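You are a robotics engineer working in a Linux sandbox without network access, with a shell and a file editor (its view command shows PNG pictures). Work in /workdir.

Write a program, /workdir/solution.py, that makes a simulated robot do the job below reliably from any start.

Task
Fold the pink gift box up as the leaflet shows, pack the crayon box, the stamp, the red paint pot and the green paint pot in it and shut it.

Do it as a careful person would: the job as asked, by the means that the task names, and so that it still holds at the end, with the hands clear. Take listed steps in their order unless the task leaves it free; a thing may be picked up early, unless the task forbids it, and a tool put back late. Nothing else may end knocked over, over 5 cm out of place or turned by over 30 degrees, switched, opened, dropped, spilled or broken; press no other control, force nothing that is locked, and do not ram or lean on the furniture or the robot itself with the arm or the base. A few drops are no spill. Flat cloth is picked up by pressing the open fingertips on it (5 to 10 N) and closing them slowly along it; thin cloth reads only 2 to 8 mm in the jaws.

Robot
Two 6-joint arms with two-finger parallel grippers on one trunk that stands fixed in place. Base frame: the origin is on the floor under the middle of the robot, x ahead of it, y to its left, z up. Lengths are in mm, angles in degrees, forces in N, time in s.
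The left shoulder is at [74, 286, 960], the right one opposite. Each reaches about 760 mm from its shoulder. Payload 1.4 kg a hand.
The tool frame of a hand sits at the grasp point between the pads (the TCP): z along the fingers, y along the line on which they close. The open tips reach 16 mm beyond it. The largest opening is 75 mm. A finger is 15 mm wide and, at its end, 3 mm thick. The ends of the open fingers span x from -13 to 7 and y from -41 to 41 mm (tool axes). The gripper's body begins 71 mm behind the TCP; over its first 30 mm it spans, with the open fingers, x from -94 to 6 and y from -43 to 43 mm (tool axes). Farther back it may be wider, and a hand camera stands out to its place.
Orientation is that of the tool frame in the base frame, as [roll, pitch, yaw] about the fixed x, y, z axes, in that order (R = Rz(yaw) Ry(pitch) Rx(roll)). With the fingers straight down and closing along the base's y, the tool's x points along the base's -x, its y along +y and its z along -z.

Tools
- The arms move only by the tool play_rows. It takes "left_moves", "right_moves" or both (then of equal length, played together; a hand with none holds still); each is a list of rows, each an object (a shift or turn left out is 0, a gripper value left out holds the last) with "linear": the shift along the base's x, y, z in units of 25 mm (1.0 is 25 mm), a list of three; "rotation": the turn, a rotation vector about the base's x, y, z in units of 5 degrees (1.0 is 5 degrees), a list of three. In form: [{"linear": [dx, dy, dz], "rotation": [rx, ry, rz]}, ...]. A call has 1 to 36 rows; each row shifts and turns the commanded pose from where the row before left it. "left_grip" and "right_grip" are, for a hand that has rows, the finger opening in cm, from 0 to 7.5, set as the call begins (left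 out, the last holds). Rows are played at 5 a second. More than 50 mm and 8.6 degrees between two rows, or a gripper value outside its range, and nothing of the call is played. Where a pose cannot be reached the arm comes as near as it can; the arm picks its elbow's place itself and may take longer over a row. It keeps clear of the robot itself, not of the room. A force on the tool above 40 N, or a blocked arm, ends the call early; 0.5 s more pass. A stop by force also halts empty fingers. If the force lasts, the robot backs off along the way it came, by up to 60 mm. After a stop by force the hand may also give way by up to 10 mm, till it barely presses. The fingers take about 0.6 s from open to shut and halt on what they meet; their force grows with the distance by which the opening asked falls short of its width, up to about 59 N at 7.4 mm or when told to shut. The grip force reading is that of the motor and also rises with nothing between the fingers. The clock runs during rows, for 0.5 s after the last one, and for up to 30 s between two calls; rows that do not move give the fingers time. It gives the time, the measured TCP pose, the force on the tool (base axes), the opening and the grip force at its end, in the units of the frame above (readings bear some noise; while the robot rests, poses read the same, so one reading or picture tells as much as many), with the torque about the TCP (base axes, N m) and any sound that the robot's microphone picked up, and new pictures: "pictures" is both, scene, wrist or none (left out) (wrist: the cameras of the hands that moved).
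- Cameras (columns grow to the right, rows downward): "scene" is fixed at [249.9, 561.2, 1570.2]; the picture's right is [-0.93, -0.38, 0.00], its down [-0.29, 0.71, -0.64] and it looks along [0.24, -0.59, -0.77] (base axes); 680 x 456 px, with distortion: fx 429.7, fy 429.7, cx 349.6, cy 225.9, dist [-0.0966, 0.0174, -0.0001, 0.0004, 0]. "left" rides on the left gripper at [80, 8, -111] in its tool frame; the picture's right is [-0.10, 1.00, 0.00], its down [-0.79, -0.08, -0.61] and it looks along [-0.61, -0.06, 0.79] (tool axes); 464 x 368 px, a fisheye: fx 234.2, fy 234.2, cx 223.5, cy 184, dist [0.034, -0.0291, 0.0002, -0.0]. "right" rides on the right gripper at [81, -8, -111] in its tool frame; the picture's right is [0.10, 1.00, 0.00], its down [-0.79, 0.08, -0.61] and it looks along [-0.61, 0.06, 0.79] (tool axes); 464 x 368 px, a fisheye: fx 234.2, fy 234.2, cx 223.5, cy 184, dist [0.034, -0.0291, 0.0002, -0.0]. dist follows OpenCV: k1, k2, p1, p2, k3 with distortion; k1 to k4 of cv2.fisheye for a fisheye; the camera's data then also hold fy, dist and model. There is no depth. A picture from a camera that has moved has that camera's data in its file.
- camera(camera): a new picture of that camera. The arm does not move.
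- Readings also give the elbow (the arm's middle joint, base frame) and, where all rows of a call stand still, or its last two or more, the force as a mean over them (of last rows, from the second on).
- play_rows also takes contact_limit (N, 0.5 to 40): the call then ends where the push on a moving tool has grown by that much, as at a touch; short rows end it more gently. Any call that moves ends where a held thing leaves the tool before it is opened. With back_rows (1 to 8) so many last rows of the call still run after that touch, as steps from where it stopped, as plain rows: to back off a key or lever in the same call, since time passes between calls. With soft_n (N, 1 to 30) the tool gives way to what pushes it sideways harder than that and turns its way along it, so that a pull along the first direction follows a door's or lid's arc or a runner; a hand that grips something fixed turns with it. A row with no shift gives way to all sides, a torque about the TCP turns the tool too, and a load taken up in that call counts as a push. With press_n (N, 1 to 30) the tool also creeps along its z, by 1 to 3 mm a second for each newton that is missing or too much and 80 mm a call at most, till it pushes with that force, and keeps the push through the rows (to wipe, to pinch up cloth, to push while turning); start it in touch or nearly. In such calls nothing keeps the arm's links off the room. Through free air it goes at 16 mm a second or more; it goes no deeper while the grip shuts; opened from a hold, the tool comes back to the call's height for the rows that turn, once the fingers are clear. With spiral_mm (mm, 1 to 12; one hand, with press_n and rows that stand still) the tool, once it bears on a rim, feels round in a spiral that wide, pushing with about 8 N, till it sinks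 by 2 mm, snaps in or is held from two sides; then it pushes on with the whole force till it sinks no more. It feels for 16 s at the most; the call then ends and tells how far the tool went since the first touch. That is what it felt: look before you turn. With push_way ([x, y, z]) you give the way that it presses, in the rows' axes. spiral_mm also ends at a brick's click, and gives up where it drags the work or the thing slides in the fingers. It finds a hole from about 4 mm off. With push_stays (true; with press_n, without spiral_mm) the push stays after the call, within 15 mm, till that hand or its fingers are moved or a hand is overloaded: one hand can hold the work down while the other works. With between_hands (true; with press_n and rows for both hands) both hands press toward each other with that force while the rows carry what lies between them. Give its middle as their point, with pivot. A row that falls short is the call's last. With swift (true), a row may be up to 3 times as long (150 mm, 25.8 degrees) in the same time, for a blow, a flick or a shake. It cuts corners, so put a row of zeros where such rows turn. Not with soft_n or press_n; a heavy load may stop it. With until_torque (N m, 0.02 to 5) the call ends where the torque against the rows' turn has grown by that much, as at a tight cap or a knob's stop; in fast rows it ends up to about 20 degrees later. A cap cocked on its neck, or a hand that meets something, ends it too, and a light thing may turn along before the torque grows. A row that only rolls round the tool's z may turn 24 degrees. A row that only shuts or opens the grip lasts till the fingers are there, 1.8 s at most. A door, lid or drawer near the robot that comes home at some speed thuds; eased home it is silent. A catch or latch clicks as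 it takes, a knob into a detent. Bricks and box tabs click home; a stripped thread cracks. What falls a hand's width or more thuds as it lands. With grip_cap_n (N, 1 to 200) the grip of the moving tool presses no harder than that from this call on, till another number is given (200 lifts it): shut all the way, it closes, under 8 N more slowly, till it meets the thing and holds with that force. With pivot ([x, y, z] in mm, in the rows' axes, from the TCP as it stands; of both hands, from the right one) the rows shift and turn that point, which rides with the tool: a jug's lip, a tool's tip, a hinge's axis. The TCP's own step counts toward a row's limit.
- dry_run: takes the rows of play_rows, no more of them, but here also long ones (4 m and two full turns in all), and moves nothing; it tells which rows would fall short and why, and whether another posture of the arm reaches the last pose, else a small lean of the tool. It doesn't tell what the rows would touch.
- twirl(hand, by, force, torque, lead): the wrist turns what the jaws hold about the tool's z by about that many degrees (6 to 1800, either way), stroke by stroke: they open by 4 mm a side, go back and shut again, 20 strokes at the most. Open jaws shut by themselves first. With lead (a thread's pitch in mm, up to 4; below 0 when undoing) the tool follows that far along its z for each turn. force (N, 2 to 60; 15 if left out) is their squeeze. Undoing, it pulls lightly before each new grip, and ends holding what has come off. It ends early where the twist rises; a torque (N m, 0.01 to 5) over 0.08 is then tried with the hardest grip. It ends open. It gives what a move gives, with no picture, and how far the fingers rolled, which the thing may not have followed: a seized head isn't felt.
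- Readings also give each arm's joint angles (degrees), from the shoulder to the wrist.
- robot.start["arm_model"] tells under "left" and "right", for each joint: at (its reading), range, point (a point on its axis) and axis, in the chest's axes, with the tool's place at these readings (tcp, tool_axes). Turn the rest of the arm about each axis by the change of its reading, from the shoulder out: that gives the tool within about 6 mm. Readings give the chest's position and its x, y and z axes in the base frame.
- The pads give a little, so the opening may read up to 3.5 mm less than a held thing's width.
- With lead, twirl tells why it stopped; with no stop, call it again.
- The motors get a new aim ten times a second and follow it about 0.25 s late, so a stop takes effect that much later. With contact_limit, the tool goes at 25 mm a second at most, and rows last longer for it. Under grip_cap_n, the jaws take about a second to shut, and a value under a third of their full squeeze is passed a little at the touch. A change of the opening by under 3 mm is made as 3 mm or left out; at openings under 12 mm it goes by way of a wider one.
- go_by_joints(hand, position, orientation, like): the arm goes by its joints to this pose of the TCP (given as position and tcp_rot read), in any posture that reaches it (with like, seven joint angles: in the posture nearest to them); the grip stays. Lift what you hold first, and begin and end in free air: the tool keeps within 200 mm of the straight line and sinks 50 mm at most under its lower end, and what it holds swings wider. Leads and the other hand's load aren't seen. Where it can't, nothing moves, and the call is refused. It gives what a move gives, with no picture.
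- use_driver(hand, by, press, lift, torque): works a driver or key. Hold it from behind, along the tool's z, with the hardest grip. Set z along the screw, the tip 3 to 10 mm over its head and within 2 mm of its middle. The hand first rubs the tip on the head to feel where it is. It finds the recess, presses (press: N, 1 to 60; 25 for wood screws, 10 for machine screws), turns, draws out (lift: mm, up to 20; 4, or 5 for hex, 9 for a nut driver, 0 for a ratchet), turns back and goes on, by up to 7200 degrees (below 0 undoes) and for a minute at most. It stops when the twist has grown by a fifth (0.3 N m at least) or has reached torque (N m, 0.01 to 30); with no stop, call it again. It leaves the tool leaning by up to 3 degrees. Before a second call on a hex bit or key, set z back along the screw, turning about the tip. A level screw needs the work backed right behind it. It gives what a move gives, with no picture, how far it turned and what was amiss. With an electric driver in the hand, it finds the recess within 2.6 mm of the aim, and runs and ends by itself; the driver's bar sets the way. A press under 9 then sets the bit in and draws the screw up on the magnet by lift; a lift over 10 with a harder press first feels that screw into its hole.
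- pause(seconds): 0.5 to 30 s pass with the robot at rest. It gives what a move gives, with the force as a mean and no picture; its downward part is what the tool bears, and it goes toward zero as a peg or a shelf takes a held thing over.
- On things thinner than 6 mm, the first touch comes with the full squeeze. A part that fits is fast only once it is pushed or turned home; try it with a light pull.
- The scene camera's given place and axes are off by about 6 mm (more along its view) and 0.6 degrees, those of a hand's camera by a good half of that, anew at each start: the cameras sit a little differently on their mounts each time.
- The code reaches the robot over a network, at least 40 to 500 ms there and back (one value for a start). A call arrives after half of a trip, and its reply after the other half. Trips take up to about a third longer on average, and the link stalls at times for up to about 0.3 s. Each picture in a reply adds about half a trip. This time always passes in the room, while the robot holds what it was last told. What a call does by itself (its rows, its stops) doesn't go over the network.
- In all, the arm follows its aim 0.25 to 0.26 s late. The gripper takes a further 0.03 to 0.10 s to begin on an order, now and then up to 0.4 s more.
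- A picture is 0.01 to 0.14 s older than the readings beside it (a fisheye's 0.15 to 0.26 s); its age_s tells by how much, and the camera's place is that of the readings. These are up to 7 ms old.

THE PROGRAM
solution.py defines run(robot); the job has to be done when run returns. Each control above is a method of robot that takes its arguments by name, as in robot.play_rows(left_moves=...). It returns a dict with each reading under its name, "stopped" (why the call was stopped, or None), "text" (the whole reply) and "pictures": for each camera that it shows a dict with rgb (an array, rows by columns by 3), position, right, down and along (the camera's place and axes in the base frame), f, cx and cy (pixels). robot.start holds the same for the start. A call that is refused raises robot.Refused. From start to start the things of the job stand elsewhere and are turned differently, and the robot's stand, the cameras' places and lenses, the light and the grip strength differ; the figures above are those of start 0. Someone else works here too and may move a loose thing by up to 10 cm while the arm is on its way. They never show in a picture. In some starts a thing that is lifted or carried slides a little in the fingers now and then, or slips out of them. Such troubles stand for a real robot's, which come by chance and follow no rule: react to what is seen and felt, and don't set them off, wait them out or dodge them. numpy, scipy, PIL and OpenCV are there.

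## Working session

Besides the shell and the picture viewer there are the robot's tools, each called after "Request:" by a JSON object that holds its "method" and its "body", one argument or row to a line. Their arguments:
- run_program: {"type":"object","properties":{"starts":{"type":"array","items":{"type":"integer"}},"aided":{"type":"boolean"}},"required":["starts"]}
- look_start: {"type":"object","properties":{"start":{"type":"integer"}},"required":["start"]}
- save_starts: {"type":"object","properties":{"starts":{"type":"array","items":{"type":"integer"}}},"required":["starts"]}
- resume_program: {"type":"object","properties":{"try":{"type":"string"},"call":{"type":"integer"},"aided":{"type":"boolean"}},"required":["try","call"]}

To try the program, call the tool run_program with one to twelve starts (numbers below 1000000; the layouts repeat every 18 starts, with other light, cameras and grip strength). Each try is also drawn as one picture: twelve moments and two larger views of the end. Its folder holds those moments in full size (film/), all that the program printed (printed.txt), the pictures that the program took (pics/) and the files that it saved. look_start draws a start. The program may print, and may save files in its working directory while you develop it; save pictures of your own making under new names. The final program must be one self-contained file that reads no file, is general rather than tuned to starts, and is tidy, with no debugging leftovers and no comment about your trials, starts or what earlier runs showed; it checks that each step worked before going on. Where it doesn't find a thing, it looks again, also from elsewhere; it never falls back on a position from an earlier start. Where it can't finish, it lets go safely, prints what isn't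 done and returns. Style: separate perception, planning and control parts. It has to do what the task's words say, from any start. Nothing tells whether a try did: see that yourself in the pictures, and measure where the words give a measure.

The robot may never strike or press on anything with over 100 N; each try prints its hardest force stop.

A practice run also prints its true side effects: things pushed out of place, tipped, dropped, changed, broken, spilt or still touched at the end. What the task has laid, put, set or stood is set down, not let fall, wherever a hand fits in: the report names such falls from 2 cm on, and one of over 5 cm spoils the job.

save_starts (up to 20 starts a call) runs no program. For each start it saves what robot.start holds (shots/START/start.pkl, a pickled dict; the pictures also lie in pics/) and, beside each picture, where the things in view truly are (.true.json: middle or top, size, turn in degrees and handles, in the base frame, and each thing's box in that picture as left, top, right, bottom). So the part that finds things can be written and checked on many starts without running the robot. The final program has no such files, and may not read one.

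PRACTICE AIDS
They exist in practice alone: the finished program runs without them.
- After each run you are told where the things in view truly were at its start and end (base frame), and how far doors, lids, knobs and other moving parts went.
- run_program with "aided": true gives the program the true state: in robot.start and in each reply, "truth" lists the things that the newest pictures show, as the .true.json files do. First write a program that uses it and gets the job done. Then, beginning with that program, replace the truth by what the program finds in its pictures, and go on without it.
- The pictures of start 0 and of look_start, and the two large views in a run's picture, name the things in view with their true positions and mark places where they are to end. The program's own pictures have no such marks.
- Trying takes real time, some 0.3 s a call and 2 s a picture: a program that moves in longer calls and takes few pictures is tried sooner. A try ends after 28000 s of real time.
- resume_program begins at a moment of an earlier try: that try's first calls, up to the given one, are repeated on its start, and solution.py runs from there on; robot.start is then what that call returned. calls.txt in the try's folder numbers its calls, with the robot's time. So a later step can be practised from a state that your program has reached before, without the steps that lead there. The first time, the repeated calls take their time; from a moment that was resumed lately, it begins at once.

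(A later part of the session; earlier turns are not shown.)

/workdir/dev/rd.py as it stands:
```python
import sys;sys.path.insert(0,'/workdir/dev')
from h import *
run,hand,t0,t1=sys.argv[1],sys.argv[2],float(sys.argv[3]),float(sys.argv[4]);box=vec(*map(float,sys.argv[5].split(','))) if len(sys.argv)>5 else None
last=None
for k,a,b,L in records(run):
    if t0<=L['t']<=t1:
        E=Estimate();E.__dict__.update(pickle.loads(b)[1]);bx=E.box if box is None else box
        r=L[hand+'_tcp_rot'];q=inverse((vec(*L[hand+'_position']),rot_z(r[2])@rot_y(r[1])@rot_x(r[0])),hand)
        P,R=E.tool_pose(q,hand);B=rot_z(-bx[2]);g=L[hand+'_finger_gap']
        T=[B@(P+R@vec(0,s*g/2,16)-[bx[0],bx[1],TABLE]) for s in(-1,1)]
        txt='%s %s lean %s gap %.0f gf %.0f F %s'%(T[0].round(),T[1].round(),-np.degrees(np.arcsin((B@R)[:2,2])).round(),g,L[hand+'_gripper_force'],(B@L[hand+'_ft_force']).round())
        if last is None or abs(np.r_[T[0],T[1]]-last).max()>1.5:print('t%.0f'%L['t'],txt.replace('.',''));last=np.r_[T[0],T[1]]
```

```bash
cd /workdir; for s in 0 11; do echo "#### $s"; sed -n '/TRUE.* fold_sides/,$p' runs/074_start$s/log.txt | cut -c1-130 | head -75; done
```

```text
#### 0
 TRUE41 fold_sides_and_wings [ 366.  126. -181.] z 742.0 s-=80 s+=80 fe+=-1 be-=-1 be+=-1 w+=84
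== fold_front_ears call 261 t 349.9
 see42 t358 r ok 170/175 [-4.7  7.2  1. ] 
 see43 t361 r ok 204/213 [-6.3  5.9  0.5] 
 see44 t364 r ok 103/105 [-6.4  5.6  0.6] 
 see45 t368 r ok 166/185 [-6.9  5.1  0.6] 
 see46 t373 l ok 98/102 [-6.7  4.6  0.9] 
 see47 t383 l ok 91/93 [-7.7  5.1  0.7] top 1/3 
 see48 t385 l ok 181/188 [-6.3  5.5  0.6] 
 see49 t391 r ok 145/187 [-9.8  4.7 -0.2] 
 see50 t403 r ok 153/158 [-6.8  2.  -0.1] fe- 80/81 
 see51 t405 r ok 157/187 [-3.7  4.1 -0.6] 
 see52 t415 r ok 151/164 [-6.2  2.7  0.2] fe+ 84/81 
 see53 t418 r ok 166/173 [-5.4  4.1  0.2] 
 see54 t428 r ok 140/148 [-5.6  3.7  0.3] front -1/0 
 see55 t430 r ok 162/168 [-5.4  4.9  0.3] 
 see56 t439 r ok 138/148 [-5.5  4.6  0.3] front 32/32 
 TRUE57 fold_front_ears [ 366.  130. -181.] z 741.0 front=32 top=6 inner=1 s-=78 s+=79 fe-=81 fe+=81
== roll_front_wall call 323 t 439.4
   f 3 [-0. 63. 76.] lag [ 0.  7. -2.] F [-3.7 -0.9] gap 46 gf 0
   f 5 [-0. 56. 73.] lag [ 0.  2. -2.] F [-4.  -4.1] gap 46 gf 0
   f 6 [-1. 52. 68.] lag [ 1. -2. -2.] F [-3.7 -6.6] gap 46 gf 0
 TRUE58  [ 366.  130. -181.] z 741.0 front=95 top=28 inner=13 s-=76 s+=76 fe-=118 fe+=117
   f 8 [-1. 47. 62.] lag [ 1. -0.  0.] F [-3.  -7.3] gap 46 gf 1
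   f 9 [-1. 47. 55.] lag [ 1. -4. -2.] F [-2.3 -9.4] gap 37 gf 1
   f 10 [-0. 46. 54.] lag [ 0. -5. -5.] F [ -3.4 -12. ] gap 37 gf 1
 TRUE59  [ 366.  130. -181.] z 741.0 top=55 s-=77 s+=77 fe-=116 fe+=116
   f 10 [-0. 45. 52.] lag [ 0. -4. -8.] F [ -5.3 -15.4] gap 37 gf 0
   f 10 [-0. 45. 51.] lag [ 0. -4. -7.] F [ -7.1 -17.9] gap 37 gf 0
   f 11 [-0. 44. 50.] lag [ 0. -3. -6.] F [ -7.2 -18. ] gap 37 gf 0
 TRUE60  [ 366.  130. -181.] z 741.0 top=60 s-=79 s+=79 fe-=119 fe+=118
   f 11 [-0. 44. 50.] lag [ 0. -3. -9.] F [ -7.1 -18.6] gap 37 gf 0
   f 11 [-0. 44. 49.] lag [ 0. -3. -9.] F [ -7.  -18.7] gap 37 gf 0
   f 11 [-0. 44. 49.] lag [ 0. -3. -9.] F [ -7.  -18.8] gap 37 gf 0
 TRUE61  [ 366.  130. -181.] z 741.0 front=94 top=63 s-=80 s+=80 fe-=120 fe+=120
   f 11 [-0. 44. 49.] lag [ 0. -3. -9.] F [ -6.9 -18.8] gap 37 gf 0
   f 11 [-0. 44. 49.] lag [ 0. -3. -8.] F [ -6.9 -18.8] gap 37 gf 0
   f 11 [-0. 44. 48.] lag [ 0. -3. -8.] F [ -6.9 -18.8] gap 37 gf 0
 TRUE62  [ 366.  130. -181.] z 741.0 top=65 s+=81 fe+=121
   f 11 [-0. 44. 48.] lag [ 0. -3. -8.] F [ -6.8 -18.8] gap 37 gf 0
 see63 t460 r ok 130/159 [-8.3  8.3  0.4] front 57/60 top 41/36 inner 1/2 
   f 1 [ 0. 49. 61.] lag [-0. -5. -3.] F [-4.4 -8.8] gap 38 gf 0
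   f 4 [ 0. 46. 50.] lag [-0. -3.  3.] F [-3.7 -8.9] gap 38 gf 0
 TRUE64  [ 366.  131. -181.] z 741.0 front=92 top=59 inner=26 s-=84 s+=84 fe-=101 fe+=101
   f 5 [ 0. 44. 46.] lag [-0. -3. -6.] F [ -4.1 -12.6] gap 35 gf 0
   f 5 [ 0. 44. 44.] lag [-0. -2. -8.] F [ -5.4 -14.3] gap 35 gf 0
   f 6 [ 0. 43. 40.] lag [-0. -1. -3.] F [ -5.9 -15.3] gap 35 gf 1
 TRUE65  [ 366.  131. -181.] z 741.0 top=54 inner=54 s-=85 s+=85 fe-=99 fe+=99
   f 9 [ 4. 44.  6.] lag [-4.  0. 27.] F [-2.7 -7.1] gap 35 gf 3
   f 12 [ 3. 49.  4.] lag [-3.  2. 18.] F [-0.8  0.3] gap 28 gf 2
   f 14 [ 3. 59.  4.] lag [-3.  4. 14.] F [0.6 4.1] gap 21 gf 8
 TRUE66  [ 366.  131. -181.] z 741.0 front=88 top=84 inner=80 s-=89 s+=89 fe-=90 fe+=90
   >> 363 stopped in row 1 (right hand): the held thing left the tool; the commanded pose is now the measured one
 see67 t482 r ok 129/149 [-9.1  6.3  0.6] front 90/90 top 84/72 inner 95/106 fe- 85/90 fe+ 84/90 
 TRUE68 roll_front_wall [ 367.  131. -181.] z 741.0 front=90 top=72 inner=106
== lock_front_wall call 371 t 482.4
 see69 t490 r ok 93/125 [-8.   6.1  0.4] top 84/72 inner 95/106 fe- 85/90 fe+ 85/90 
   >> 377 heard: click, click
 TRUE70 lock_front_wall [ 367.  130. -181.] z 742.0 top=85 inner=94 w-=84
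== raise_back_wall call 379 t 495.0
 see71 t498 r ok 219/237 [-6.5  5.   0.3] top 90/85 inner 90/94 
 see72 t506 r ok 215/234 [-6.6  4.1  0.5] top 90/84 inner 90/95 
 see73 t509 r ok 205/228 [-7.3  3.9  0.4] top 90/84 inner 90/95 
 see74 t516 l ok 103/126 [-6.7  4.8  0.5] 
 see75 t526 l ok 92/120 [-5.5  7.9  1. ] be- -0/83 
 see76 t528 l ok 94/130 [-5.4  6.5  0.5] be- -0/83 
 see77 t537 l ok 64/122 [-5.5  7.5  0.8] be- 1/86 
 see78 t539 l ok 97/133 [-5.9  6.7  0.4] be- 1/86 
 see79 t550 l ok 62/123 [-6.9  6.8  0.7] be- 0/89 
TROUBLE the back ear- does not stay in
calls 425 t 549.7 real 1103 cpu 16
#### 11
 TRUE39 fold_sides_and_wings [ 369.  136. -180.] z 742.0 s-=80 s+=81 w+=88
== fold_front_ears call 235 t 386.5
 see40 t396 r ok 181/186 [-4.5  0.7  0.2] 
 see41 t400 r ok 206/212 [-2.9  1.3  0.2] 
 see42 t404 r ok 121/124 [-2.2  1.8  0.4] 
 see43 t408 r ok 177/192 [-2.5  1.6  0.3] 
 see44 t414 l ok 88/91 [-4.  -0.5  0.3] 
 see45 t426 l ok 88/90 [-2.8 -0.5  0.3] top 6/5 
 see46 t429 l ok 189/197 [-2.5  2.1  0.4] 
 see47 t437 r ok 135/181 [-1.6  0.9  0.3] 
 see48 t451 r ok 156/170 [-0.8 -0.   0.1] fe- 84/83 
 see49 t454 r ok 188/210 [-0.6  1.7  0.1] 
 see50 t468 r ok 167/182 [-0.9  1.7  0.2] fe+ 83/81 
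 see51 t472 r ok 162/170 [-0.4  1.3 -0.1] 
 see52 t484 r ok 138/148 [-0.2  1.7 -0. ] front 33/31 
 TRUE53 fold_front_ears [ 368.  136. -180.] z 741.0 front=31 top=8 inner=2 s+=80 fe-=83 fe+=81
== roll_front_wall call 289 t 483.9
 see54 t491 l ok 100/112 [-0.8  2.   0.3] 
   f 3 [-2. 60. 79.] lag [ 2.  9. -5.] F [-3.7 -1.5] gap 45 gf 0
   f 5 [-2. 53. 75.] lag [ 2.  4. -4.] F [-3.7 -4.7] gap 45 gf 0
   f 7 [-2. 48. 66.] lag [ 2.  2. -1.] F [-2.2 -6.2] gap 46 gf 0
 TRUE55  [ 367.  136. -180.] z 741.0 front=91 top=42 inner=14 s+=90 fe-=97 fe+=90
   f 9 [-2. 47. 58.] lag [ 2. -3.  1.] F [-1.1 -7.6] gap 38 gf 1
   f 12 [-2. 47. 36.] lag [ 2. -6. 13.] F [ 1.2 -5.7] gap 38 gf 1
   f 15 [-2. 47. 36.] lag [ 2. -4.  1.] F [ 0.5 -6.7] gap 35 gf 1
 TRUE56  [ 367.  136. -180.] z 741.0 top=98 inner=15 s-=90 fe-=92
   f 15 [-1. 46. 35.] lag [  1.   3. -10.] F [ 0.1 -6.3] gap 31 gf 1
   f 15 [-2. 45. 33.] lag [ 2.  3. -7.] F [-0.  -7.9] gap 31 gf 0
   f 16 [-1. 45. 28.] lag [ 1.  4. -2.] F [ 0.3 -8.1] gap 31 gf 1
 TRUE57  [ 367.  136. -180.] z 741.0 inner=30 fe-=90
   f 18 [ 1. 48. 22.] lag [-1.  3.  1.] F [ 0.9 -7.2] gap 28 gf 1
   f 20 [ 0. 55. 15.] lag [-0.  3.  4.] F [ 1.5 -6.2] gap 23 gf 2
 see58 t524 r ok 75/112 [-0.8  0.8  0.4] front 56/52 top 29/57 inner 13/42 fe+ 83/87 
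   f 1 [-2. 46. 65.] lag [ 2. -2. -7.] F [-4.1 -9.3] gap 38 gf 0
 TRUE59  [ 367.  136. -180.] z 741.0 front=58 top=66 inner=42 s-=82 fe+=88
   f 1 [-2. 45. 61.] lag [ 2. -2. -7.] F [ -4.6 -11.9] gap 37 gf 0
   f 2 [-2. 44. 60.] lag [ 2. -2. -7.] F [ -5.9 -13.9] gap 38 gf 0
   f 2 [-1. 44. 58.] lag [ 1. -2. -9.] F [ -6.7 -17.1] gap 38 gf 0
 TRUE60  [ 367.  137. -180.] z 741.0 top=78 inner=40 s-=90 fe-=93
   f 2 [-1. 43. 58.] lag [ 1. -2. -9.] F [ -6.9 -17.5] gap 38 gf 0
   f 2 [-1. 44. 58.] lag [ 1. -2. -9.] F [ -6.8 -17.6] gap 38 gf 0
   f 2 [-1. 44. 58.] lag [ 1. -2. -9.] F [ -6.8 -17.6] gap 38 gf 0
 TRUE61  [ 367.  137. -180.] z 741.0 top=79 inner=38
   f 2 [-1. 44. 58.] lag [ 1. -2. -9.] F [ -6.7 -17.6] gap 38 gf 0
   f 2 [-1. 44. 58.] lag [ 1. -2. -9.] F [ -6.7 -17.6] gap 38 gf 0
   f 2 [-1. 44. 58.] lag [ 1. -2. -9.] F [ -6.7 -17.6] gap 38 gf 0
 TRUE62  [ 367.  137. -180.] z 741.0 
 see63 t547 r ok 64/102 [  0.7 -11.2   0.1] front 73/52 top 78/57 inner 101/42 fe+ 83/87 
   f 3 [-0. 72. 11.] lag [  0. -18.   9.] F [-2.8 -4.4] gap 27 gf 2
   >> 344 stopped in row 3 (right hand): the held thing left the tool; the commanded pose is now the measured one
 see64 t565 r ok 77/120 [-1.4  1.4  0.8] front 38/42 top 44/34 inner 12/15 
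TROUBLE the front wall could not be rolled over
calls 347 t 564.6 real 1098 cpu 14
```

```bash
cd /workdir; python3 dev/rd.py 074_start11 right 508 526 | cut -c1-110 | tail -16; echo; python3 dev/rd.py 074_start0 right 468 483 | cut -c1-110 | tail -14; for s in 7 14; do echo "#### $s"; sed -n '/TRUE.* fold_front/,/TRUE.* lock/p' runs/074_start$s/log.txt | cut -c1-110 | head -50; done
```

```text
t510 [ 1 82 27] [ 1 48 35] lean [-0 13] gap 35 gf 1 F [-0  2  6]
t511 [ 2 78 30] [ 2 47 35] lean [-0  8] gap 31 gf 1 F [3 4 6]
t512 [ 1 78 28] [ 1 47 33] lean [-0  8] gap 31 gf 0 F [-3 -1  8]
t513 [ 2 77 23] [ 2 46 27] lean [-0  8] gap 31 gf 1 F [-3 -2  6]
t515 [ 4 78 19] [ 4 50 22] lean [-0  6] gap 28 gf 1 F [0 1 5]
t516 [ 3 80 15] [ 3 57 15] lean [-0  1] gap 23 gf 2 F [9 6 6]
t518 [ 4 78 16] [ 4 59 16] lean [-0  2] gap 20 gf 31 F [-8 -8  4]
t520 [ 3 76 15] [ 3 58 16] lean [-1  2] gap 18 gf 46 F [-1  1  6]
t523 [ 3 83  9] [ 3 53 10] lean [-1  1] gap 30 gf 1 F [2 1 3]
t524 [  4  87 104] [  4  57 104] lean [-1 -0] gap 30 gf 0 F [ 0  0 -0]
t524 [  2  85 106] [  2  56 106] lean [-1  0] gap 30 gf 0 F [ 0  0 -0]

t468 [ 3 80 35] [ 3 46 44] lean [-0 14] gap 35 gf 0 F [ 3  8 13]
t469 [ 3 79 31] [ 3 45 39] lean [-0 14] gap 35 gf 1 F [-1  4 13]
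t470 [ 7 80 -1] [ 7 45  5] lean [ 1 11] gap 35 gf 3 F [7 6 6]
t471 [ 6 79  2] [ 6 51  4] lean [-0  5] gap 28 gf 2 F [ 1  1 -3]
t472 [ 6 80  4] [ 6 60  4] lean [-0  1] gap 21 gf 8 F [-2 -3 -5]
t474 [ 5 80  3] [ 5 65  3] lean [-1  1] gap 15 gf 6 F [ 1 -0  0]
t476 [ 4 82  7] [ 4 67  7] lean [-0  0] gap 15 gf 4 F [ 2  2 -7]
t478 [ 5 79  6] [ 5 71  5] lean [-0 -0] gap 8 gf 46 F [1 1 3]
t481 [ 5 90  6] [ 5 60  6] lean [-1 -0] gap 30 gf 0 F [-0  1 -0]
t482 [  4  91 106] [  4  61 105] lean [-1 -1] gap 30 gf 0 F [-4 -3 -2]
#### 7
 TRUE53 fold_front_ears [ 364.  138. -180.] z 741.0 front=32 top=8 inner=3 s+=80 fe-=83 fe+=81
== roll_front_wall call 287 t 475.9
   f 3 [-2. 62. 77.] lag [ 2.  8. -3.] F [-3.4 -0.9] gap 46 gf 0
   f 5 [-1. 54. 73.] lag [ 1.  3. -2.] F [-3.4 -3.9] gap 46 gf 0
   f 7 [-1. 50. 68.] lag [ 1. -0. -2.] F [-2.6 -6. ] gap 46 gf 0
 TRUE54  [ 364.  138. -180.] z 741.0 front=94 top=31 inner=14 s-=79 s+=78 fe-=110 fe+=108
   f 9 [-1. 48. 58.] lag [ 1. -4.  1.] F [-1.9 -7.8] gap 38 gf 1
   f 10 [-1. 47. 53.] lag [ 1. -6. -4.] F [ -2.1 -10.7] gap 38 gf 1
   f 11 [-0. 45. 50.] lag [ 0. -4. -6.] F [ -3.9 -13.7] gap 35 gf 1
 TRUE55  [ 364.  138. -180.] z 741.0 top=63 inner=15 s-=82 s+=82 fe-=113 fe+=113
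   f 11 [-0. 44. 48.] lag [ 0. -3. -8.] F [ -5.7 -16.8] gap 35 gf 0
   f 11 [-0. 44. 47.] lag [ 0. -2. -7.] F [ -7.  -18.7] gap 35 gf 0
   f 12 [-0. 44. 46.] lag [ 0. -2. -5.] F [ -7.  -18.7] gap 35 gf 0
 TRUE56  [ 364.  138. -180.] z 741.0 front=92 top=69 inner=17 s-=85 s+=85 fe-=114 fe+=114
   f 12 [-0. 44. 44.] lag [ 0. -2. -8.] F [ -7.  -18.2] gap 35 gf 0
   f 12 [-0. 44. 44.] lag [ 0. -2. -8.] F [ -6.9 -18.3] gap 35 gf 0
   f 12 [-0. 44. 44.] lag [ 0. -2. -7.] F [ -6.8 -18.3] gap 35 gf 0
 TRUE57  [ 364.  138. -180.] z 741.0 top=73 s-=87 s+=87
   f 12 [-0. 44. 43.] lag [ 0. -2. -7.] F [ -6.8 -18.3] gap 35 gf 0
   f 12 [-0. 44. 43.] lag [ 0. -2. -7.] F [ -6.8 -18.3] gap 35 gf 0
   f 12 [-0. 44. 43.] lag [ 0. -2. -6.] F [ -6.8 -18.4] gap 35 gf 0
 TRUE58  [ 364.  138. -180.] z 741.0 top=76 s-=88 s+=88 fe-=115 fe+=115
   f 13 [-0. 44. 42.] lag [ 0. -2. -6.] F [ -6.8 -18.3] gap 35 gf 0
   f 13 [-0. 44. 42.] lag [ 0. -0. -9.] F [ -6.6 -17.8] gap 35 gf 0
   f 13 [-1. 44. 42.] lag [ 1. -0. -9.] F [ -6.4 -17.9] gap 35 gf 0
 TRUE59  [ 364.  138. -180.] z 741.0 top=78 inner=16 s-=90 s+=90
   f 13 [-1. 44. 41.] lag [ 1. -0. -9.] F [ -6.3 -17.9] gap 35 gf 0
   f 13 [-1. 44. 41.] lag [ 1. -0. -8.] F [ -6.2 -18. ] gap 35 gf 0
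   f 13 [-1. 44. 40.] lag [ 1. -1. -8.] F [ -6.1 -18. ] gap 35 gf 0
 TRUE60  [ 364.  138. -180.] z 741.0 top=81 s-=91 s+=91
   f 13 [-1. 44. 40.] lag [ 1. -0. -8.] F [ -6.1 -18. ] gap 35 gf 0
   f 13 [-1. 44. 40.] lag [ 1. -0. -7.] F [ -6.  -18.1] gap 35 gf 0
 see61 t514 r ok 109/139 [-9.2 -2.8 -1. ] front 56/54 top 28/48 inner 26/6 
   f 3 [ 0. 44. 44.] lag [-0. -2.  5.] F [-0.7 -7.1] gap 38 gf 1
 TRUE62  [ 364.  138. -180.] z 741.0 front=91 inner=14 s-=89 s+=89 fe-=104 fe+=104
   f 5 [ 0. 43. 38.] lag [-0. -1. -2.] F [-1.  -8.4] gap 35 gf 0
   f 5 [-0. 43. 37.] lag [ 0.  2. -8.] F [-1.5 -8.6] gap 34 gf 7
   f 5 [-1. 44. 36.] lag [ 1.  2. -7.] F [ -1.9 -10.2] gap 34 gf 6
 TRUE63  [ 364.  138. -180.] z 741.0 top=86 inner=23 s-=92 s+=92 fe-=102 fe+=102
   f 5 [-0. 44. 35.] lag [ 0.  2. -6.] F [ -2.2 -11.5] gap 33 gf 6
   f 6 [-0. 44. 35.] lag [ 0.  2. -6.] F [ -2.4 -12.7] gap 33 gf 5
   f 6 [-0. 45. 33.] lag [ 0.  3. -7.] F [ -2.6 -13.2] gap 33 gf 3
 TRUE64  [ 364.  138. -180.] z 741.0 inner=28 fe-=100 fe+=100
   f 6 [-0. 45. 32.] lag [ 0.  3. -6.] F [ -2.7 -14.4] gap 32 gf 1
   f 9 [ 1. 49.  2.] lag [-1. -1. 24.] F [-0.2 -7.8] gap 30 gf 2
   f 11 [ 3. 55.  1.] lag [-3.  4. 17.] F [ 1.7 -2.6] gap 25 gf 17
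 TRUE65  [ 364.  138. -180.] z 741.0 front=89 top=97 inner=62 s-=91 fe-=90 fe+=90
 see66 t542 r ok 126/138 [-8.5 -3.6 -1.1] front 91/90 top 84/76 inner 95/103 fe+ 83/90 
 TRUE67 roll_front_wall [ 364.  138. -180.] z 741.0 front=90 top=76 inner=103 s-=88 s+=88
== lock_front_wall call 345 t 541.5
#### 14
 TRUE52 fold_front_ears [ 357.  132. -181.] z 741.0 front=32 top=8 inner=5 fe-=83 fe+=82
== roll_front_wall call 290 t 460.9
 see53 t468 l ok 104/115 [4.5 0.4 0.1] inner 0/5 
   f 3 [-2. 59. 79.] lag [ 2. 10. -5.] F [-3.2 -1.1] gap 46 gf 0
   f 5 [-2. 53. 74.] lag [ 2.  4. -3.] F [-3.1 -4.2] gap 46 gf 0
   f 7 [-2. 49. 68.] lag [ 2.  1. -2.] F [-2.2 -6.3] gap 46 gf 1
 TRUE54  [ 357.  132. -181.] z 741.0 front=91 top=35 inner=17 s-=80 s+=86 fe-=95 fe+=91
   f 9 [-1. 48. 56.] lag [ 1. -3.  2.] F [-0.9 -7.4] gap 38 gf 2
   f 12 [-1. 48. 40.] lag [ 1. -7.  9.] F [ 0.7 -6.8] gap 38 gf 1
   f 15 [-1. 49. 35.] lag [ 1. -6.  2.] F [-0.2 -7.8] gap 35 gf 0
 TRUE55  [ 357.  132. -181.] z 741.0 front=88 top=98 inner=21 s-=90 s+=90 fe-=90
   f 15 [-1. 45. 32.] lag [ 1.  3. -7.] F [-0.4 -6.7] gap 32 gf 0
   f 16 [-1. 45. 29.] lag [ 1.  3. -3.] F [-0.2 -7.2] gap 32 gf 2
   f 17 [-1. 48. 26.] lag [ 1.  4. -3.] F [ 0.  -7.4] gap 28 gf 1
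 TRUE56  [ 357.  132. -181.] z 741.0 inner=38 fe+=90
   f 18 [-0. 51. 22.] lag [ 0.  4. -2.] F [ 0.5 -7.5] gap 25 gf 2
   f 20 [ 0. 54. 15.] lag [-0.  4.  4.] F [ 1.3 -6.2] gap 22 gf 1
 see57 t501 r ok 80/116 [2.5 0.2 0.1] front 91/90 top 84/77 inner 95/102 fe- 85/90 fe+ 83/90 
 TRUE58 roll_front_wall [ 358.  132. -181.] z 741.0 front=90 top=77 inner=102 s-=88 s+=88
== lock_front_wall call 319 t 500.7
 see59 t513 r NO 17/60 [2.5 0.2 0.1] top 84/78 inner 95/101 fe- 85/90 fe+ 83/90 
   >> 326 heard: click, click
 TRUE60 lock_front_wall [ 358.  132. -181.] z 742.0 top=89 inner=90 w-=86
```

```bash
cd /workdir; python3 dev/rd.py 074_start14 right 490 502 | cut -c1-110 | tail -8; echo; python3 dev/rd.py 074_start7 right 530 543 | cut -c1-110 | tail -8;echo; python3 dev/rd.py 073_start10 right 404 425 | cut -c1-110 | tail -12; echo; python3 dev/rd.py 073_start3 right 408 431 | cut -c1-110 | tail -12; echo;  python3 dev/rd.py 073_start14 right 445 462 | cut -c1-110 | tail -12; grep -h "wall top\|inner wall" runs/07[34]_start{3,10,11,14}/printed.txt | head; ls runs/074_start11
```

```text
t491 [ 3 77 20] [ 3 53 22] lean [-0  4] gap 25 gf 2 F [-0  0  6]
t493 [ 3 79 14] [ 3 56 15] lean [-0  1] gap 22 gf 1 F [0 0 4]
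t494 [ 2 79 13] [ 2 60 13] lean [0 1] gap 19 gf 29 F [2 2 5]
t496 [ 2 76 14] [ 2 68 14] lean [0 0] gap 8 gf 56 F [-0  0  7]
t499 [ 2 86 15] [ 2 56 16] lean [0 1] gap 30 gf 0 F [2 2 1]
t501 [  2  88 105] [  2  58 105] lean [-0 -0] gap 30 gf 0 F [ 5  7 -3]

t530 [ 3 78 27] [ 3 46 32] lean [0 8] gap 32 gf 1 F [ 1  3 13]
t532 [ 4 81 -2] [ 4 51  1] lean [1 6] gap 30 gf 2 F [-7 -7  4]
t533 [ 6 80  1] [ 6 55  1] lean [-0  1] gap 25 gf 17 F [8 9 1]
t535 [ 3 81  4] [ 3 65  4] lean [-0  0] gap 16 gf 10 F [ -8 -11  -4]
t537 [ 4 78  3] [ 4 70  3] lean [ 0 -1] gap 8 gf 43 F [-7 -7  1]
t540 [ 5 94  3] [ 4 64  2] lean [-0 -2] gap 30 gf 0 F [-1 -2  3]
t542 [  3  87 107] [  3  57 106] lean [ 0 -0] gap 30 gf 0 F [-2 -1 -0]

t404 [ 4 84 22] [ 4 47 30] lean [-0 13] gap 38 gf 2 F [4 4 6]
t405 [ 4 78 20] [ 4 47 25] lean [0 8] gap 32 gf 1 F [1 1 4]
t407 [ 3 79 21] [ 3 53 22] lean [-0  4] gap 26 gf 1 F [2 1 3]
t408 [ 3 80 21] [ 3 57 22] lean [0 1] gap 23 gf 1 F [2 1 3]
t409 [ 2 80 21] [ 2 60 22] lean [0 1] gap 20 gf 4 F [-0 -1  2]
t411 [ 1 78 22] [ 1 64 22] lean [1 1] gap 14 gf 3 F [-1 -0 -0]
t412 [ 1 81 21] [ 1 67 21] lean [0 0] gap 14 gf 3 F [-4 -5  2]
t414 [ 2 77 20] [ 2 68 20] lean [1 0] gap 9 gf 28 F [4 4 9]
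t415 [ 1 86  7] [ 1 56  7] lean [1 0] gap 30 gf 1 F [2 1 3]
t417 [  7  88 105] [  7  58 105] lean [-1 -0] gap 30 gf 0 F [ 1  1 -0]
t424 [ 61  81 105] [ 59  51 104] lean [-1 -0] gap 30 gf 0 F [2 2 0]

t409 [ 7 79 16] [ 7 43 25] lean [ 0 13] gap 37 gf 1 F [4 5 6]
t410 [ 7 78 18] [ 7 47 22] lean [-0  8] gap 31 gf 1 F [6 6 3]
t411 [ 4 78 22] [ 4 54 23] lean [0 4] gap 25 gf 4 F [-6 -8 -1]
t413 [ 3 78 22] [ 3 56 23] lean [0 2] gap 22 gf 3 F [0 1 1]
t414 [ 1 80 22] [ 1 58 22] lean [0 1] gap 22 gf 2 F [-5 -5  1]
t415 [ 2 81 22] [ 2 63 22] lean [0 1] gap 18 gf 3 F [-2 -2  1]
t416 [ 1 79 22] [ 1 64 22] lean [0 1] gap 15 gf 3 F [-0  0  0]
t419 [ 2 78 20] [ 2 70 20] lean [ 0 -0] gap 8 gf 46 F [8 9 9]
t421 [ 0 86 24] [ 0 55 25] lean [0 1] gap 30 gf 0 F [-2 -2  1]
t423 [  3  88 107] [  4  58 107] lean [-0 -0] gap 30 gf 0 F [ 5  6 -2]
t427 [  3  88 110] [  3  57 110] lean [-0  0] gap 30 gf 0 F [-0 -1  0]

t446 [ 3 78 29] [ 3 43 35] lean [ 0 10] gap 35 gf 1 F [-1  4 18]
t447 [ 3 77 27] [ 3 44 33] lean [ 0 10] gap 34 gf 9 F [-2 -0 16]
t448 [ 7 78  1] [ 7 47  5] lean [0 7] gap 31 gf 2 F [-1 -2 -1]
t450 [ 6 79 -1] [ 6 49  2] lean [1 6] gap 31 gf 3 F [ 2  2 11]
t452 [ 6 78  3] [ 6 53  4] lean [-0  2] gap 25 gf 17 F [3 4 1]
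t453 [ 5 78  6] [ 5 61  6] lean [-0  1] gap 16 gf 10 F [-3 -4 -5]
t455 [ 4 77  2] [ 4 69  2] lean [ 0 -0] gap 8 gf 55 F [1 3 3]
t458 [ 4 87  3] [ 4 57  3] lean [-0 -0] gap 30 gf 0 F [ 0  0 -0]
t460 [  3  88 102] [  3  58 101] lean [ 0 -1] gap 30 gf 0 F [-10 -10   0]
calls.txt
ck.pkl
film
film.png
log.txt
pics
printed.txt
snap000.pkl
snap001.pkl
snap002.pkl
snap003.pkl
snap004.pkl
snap005.pkl
snap006.pkl
snap007.pkl
snap008.pkl
snap009.pkl
snap010.pkl
snap011.pkl
snap012.pkl
snap013.pkl
snap014.pkl
snap015.pkl
snap016.pkl
snap017.pkl
snap018.pkl
snap019.pkl
snap020.pkl
snap021.pkl
snap022.pkl
snap023.pkl
snap024.pkl
snap025.pkl
snap026.pkl
snap027.pkl
snap028.pkl
snap029.pkl
snap030.pkl
snap031.pkl
snap032.pkl
snap033.pkl
snap034.pkl
snap035.pkl
snap036.pkl
snap037.pkl
snap038.pkl
snap039.pkl
snap040.pkl
snap041.pkl
snap042.pkl
snap043.pkl
snap044.pkl
snap045.pkl
snap046.pkl
snap047.pkl
snap048.pkl
snap049.pkl
snap050.pkl
snap051.pkl
snap052.pkl
snap053.pkl
snap054.pkl
snap055.pkl
snap056.pkl
snap057.pkl
snap058.pkl
snap059.pkl
snap060.pkl
snap061.pkl
snap062.pkl
snap063.pkl
snap064.pkl
solution.py
```

```bash
cd /workdir; for s in 3 9 10 12; do echo "#### $s"; grep -B4 -A6 -m1 '>>' runs/074_start$s/log.txt | cut -c1-150;  done; tail -8 runs/074_start3/log.txt | cut -c1-150;  tail -8 runs/074_start12/log.txt | cut -c1-150
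```

```text
#### 3
 see19 t147 l ok 74/78 [-5.9  1.8 -0. ] w- 87/86 
 see20 t153 l ok 117/125 [-9.1  2.6  0.1] 
 see21 t168 l ok 181/198 [-5.2 -0.3  0.1] 
 see22 t170 l ok 86/91 [-6.4  0.9  0.4] 
   >> 122 stopped in row 9 (left hand): the force on the tool passed its limit at 40 N (the readings are from after the stop); the commanded pose is n
 see23 t180 l ok 45/48 [-5.7  2.5  0.8] s+ 15/15 
 see24 t191 l ok 76/80 [-6.5  1.3 -0.2] s+ 8/9 
 see25 t201 l ok 76/79 [-6.6  1.6 -0.3] s+ 6/9 
 see26 t210 l ok 76/79 [-5.5  2.4 -0.2] s+ 8/9 
 see27 t221 l ok 76/79 [-5.4  2.2 -0.3] s+ 7/9 
   >> 157 stopped in row 2 (left hand): the force on the tool passed its limit at 40 N (the readings are from after the stop); the commanded pose is n
#### 9
 see10 t55 l ok 85/95 [-13.    5.1   0.3] s- 34/35 
 see11 t67 l ok 81/98 [-13.8   6.2   0.7] s- 67/66 
 see12 t83 l ok 88/101 [-12.5   5.1   0.6] s- 76/74 
 see13 t99 l ok 85/99 [-12.6   7.5   0.9] s- 80/78 
   >> 85 stopped in row 3 (left hand): the force on the tool passed its limit at 40 N (the readings are from after the stop); the commanded pose is no
 see14 t115 l ok 61/75 [-14.5   7.5   0.4] s- 84/80 
 see15 t116 l ok 140/158 [-11.4   4.2   0.2] 
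 see16 t126 l ok 139/158 [-14.6   7.4   0.9] 
 see17 t128 l ok 76/80 [-16.    3.3   0.9] 
 see18 t138 l ok 70/73 [-15.4   3.7   0.7] w- 1/0 
 see19 t139 l ok 76/80 [-15.3   3.1   0.7] 
#### 10
 see8 t31 l ok 90/100 [2.6 7.5 0.8] s- 15/15 
 see9 t41 l ok 89/99 [2.1 6.9 0.8] s- 27/26 
 see10 t50 l ok 85/95 [2.8 8.2 0.1] s- 39/39 
 see11 t64 l ok 84/97 [3.  8.1 0.1] s- 70/69 
   >> 50 stopped in row 2 (left hand): the force on the tool passed its limit at 40 N (the readings are from after the stop); the commanded pose is no
 see12 t75 l ok 74/78 [1.9 7.6 0.2] s- 71/69 
 see13 t92 l ok 87/95 [1.9 7.2 1. ] s- 82/81 fe- -0/-8 be- 0/-8 
 see14 t109 l ok 87/97 [1.9 6.6 0.9] s- 86/85 fe- -0/-10 be- -0/-10 
 see15 t115 l ok 103/114 [0.1 5.  0.9] fe- -0/-10 be- -0/-10 
 see16 t124 l ok 135/151 [0.4 9.3 0.2] fe- 1/-10 be- 0/-10 
 see17 t130 l ok 78/85 [0.7 5.9 0.9] be- 0/-10 
#### 12
 see19 t158 l ok 72/82 [-6.8  2.4  0.5] w- 87/85 
 see20 t164 l ok 144/150 [-10.5   2.5   0.8] 
 see21 t177 l ok 167/176 [-5.7  0.7  0.2] 
 see22 t180 l ok 94/97 [-8.   0.9  0.3] 
   >> 123 stopped in row 9 (left hand): the force on the tool passed its limit at 40 N (the readings are from after the stop); the commanded pose is n
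 see23 t189 l ok 49/51 [-7.7  1.7  0.6] s+ 13/14 
 see24 t200 l ok 74/77 [-8.1  0.9  0.4] s+ 24/24 
 see25 t210 l ok 75/79 [-8.1  0.3  0.4] s+ 12/11 
 see26 t221 l ok 74/78 [-7.5  0.8  0.3] s+ 8/11 
 see27 t231 l ok 75/78 [-8.3  0.8  0.2] s+ 6/10 
 see28 t242 l ok 75/79 [-7.8  0.4  0. ] s+ 6/10 
 see31 t258 l ok 73/77 [-5.   1.7  0.3] s+ 33/34 
 see32 t273 l ok 73/77 [-3.9  1.7  0.2] s+ 66/67 
 see33 t290 l ok 77/80 [-4.5  1.1 -0.2] s+ 74/75 
 see34 t308 l ok 77/80 [-4.1  1.  -0.3] s+ 79/79 
 see35 t326 l ok 78/81 [-3.9  1.1 -0.5] s+ 79/80 
 see36 t345 l ok 79/83 [-5.3  1.4 -0.5] s+ 81/81 
TROUBLE the side+ does not stay up
calls 243 t 344.7 real 671 cpu 9
 see33 t276 l ok 76/79 [-7.4 -0.1 -0.4] s+ 18/20 
 see34 t286 l ok 76/79 [-7.3  1.2 -0.3] s+ 28/29 
 see35 t297 l ok 77/80 [-7.1  1.  -0.3] s+ 38/38 
 see36 t311 l ok 74/77 [-9.4  1.1  0. ] s+ 27/16 
 see37 t321 l ok 75/78 [-8.   0.6 -0.1] s+ 16/15 
 see38 t332 l ok 75/78 [-8.4  0.4  0.2] s+ 26/25 
TROUBLE the side+ does not stay up
calls 224 t 331.6 real 636 cpu 10
```

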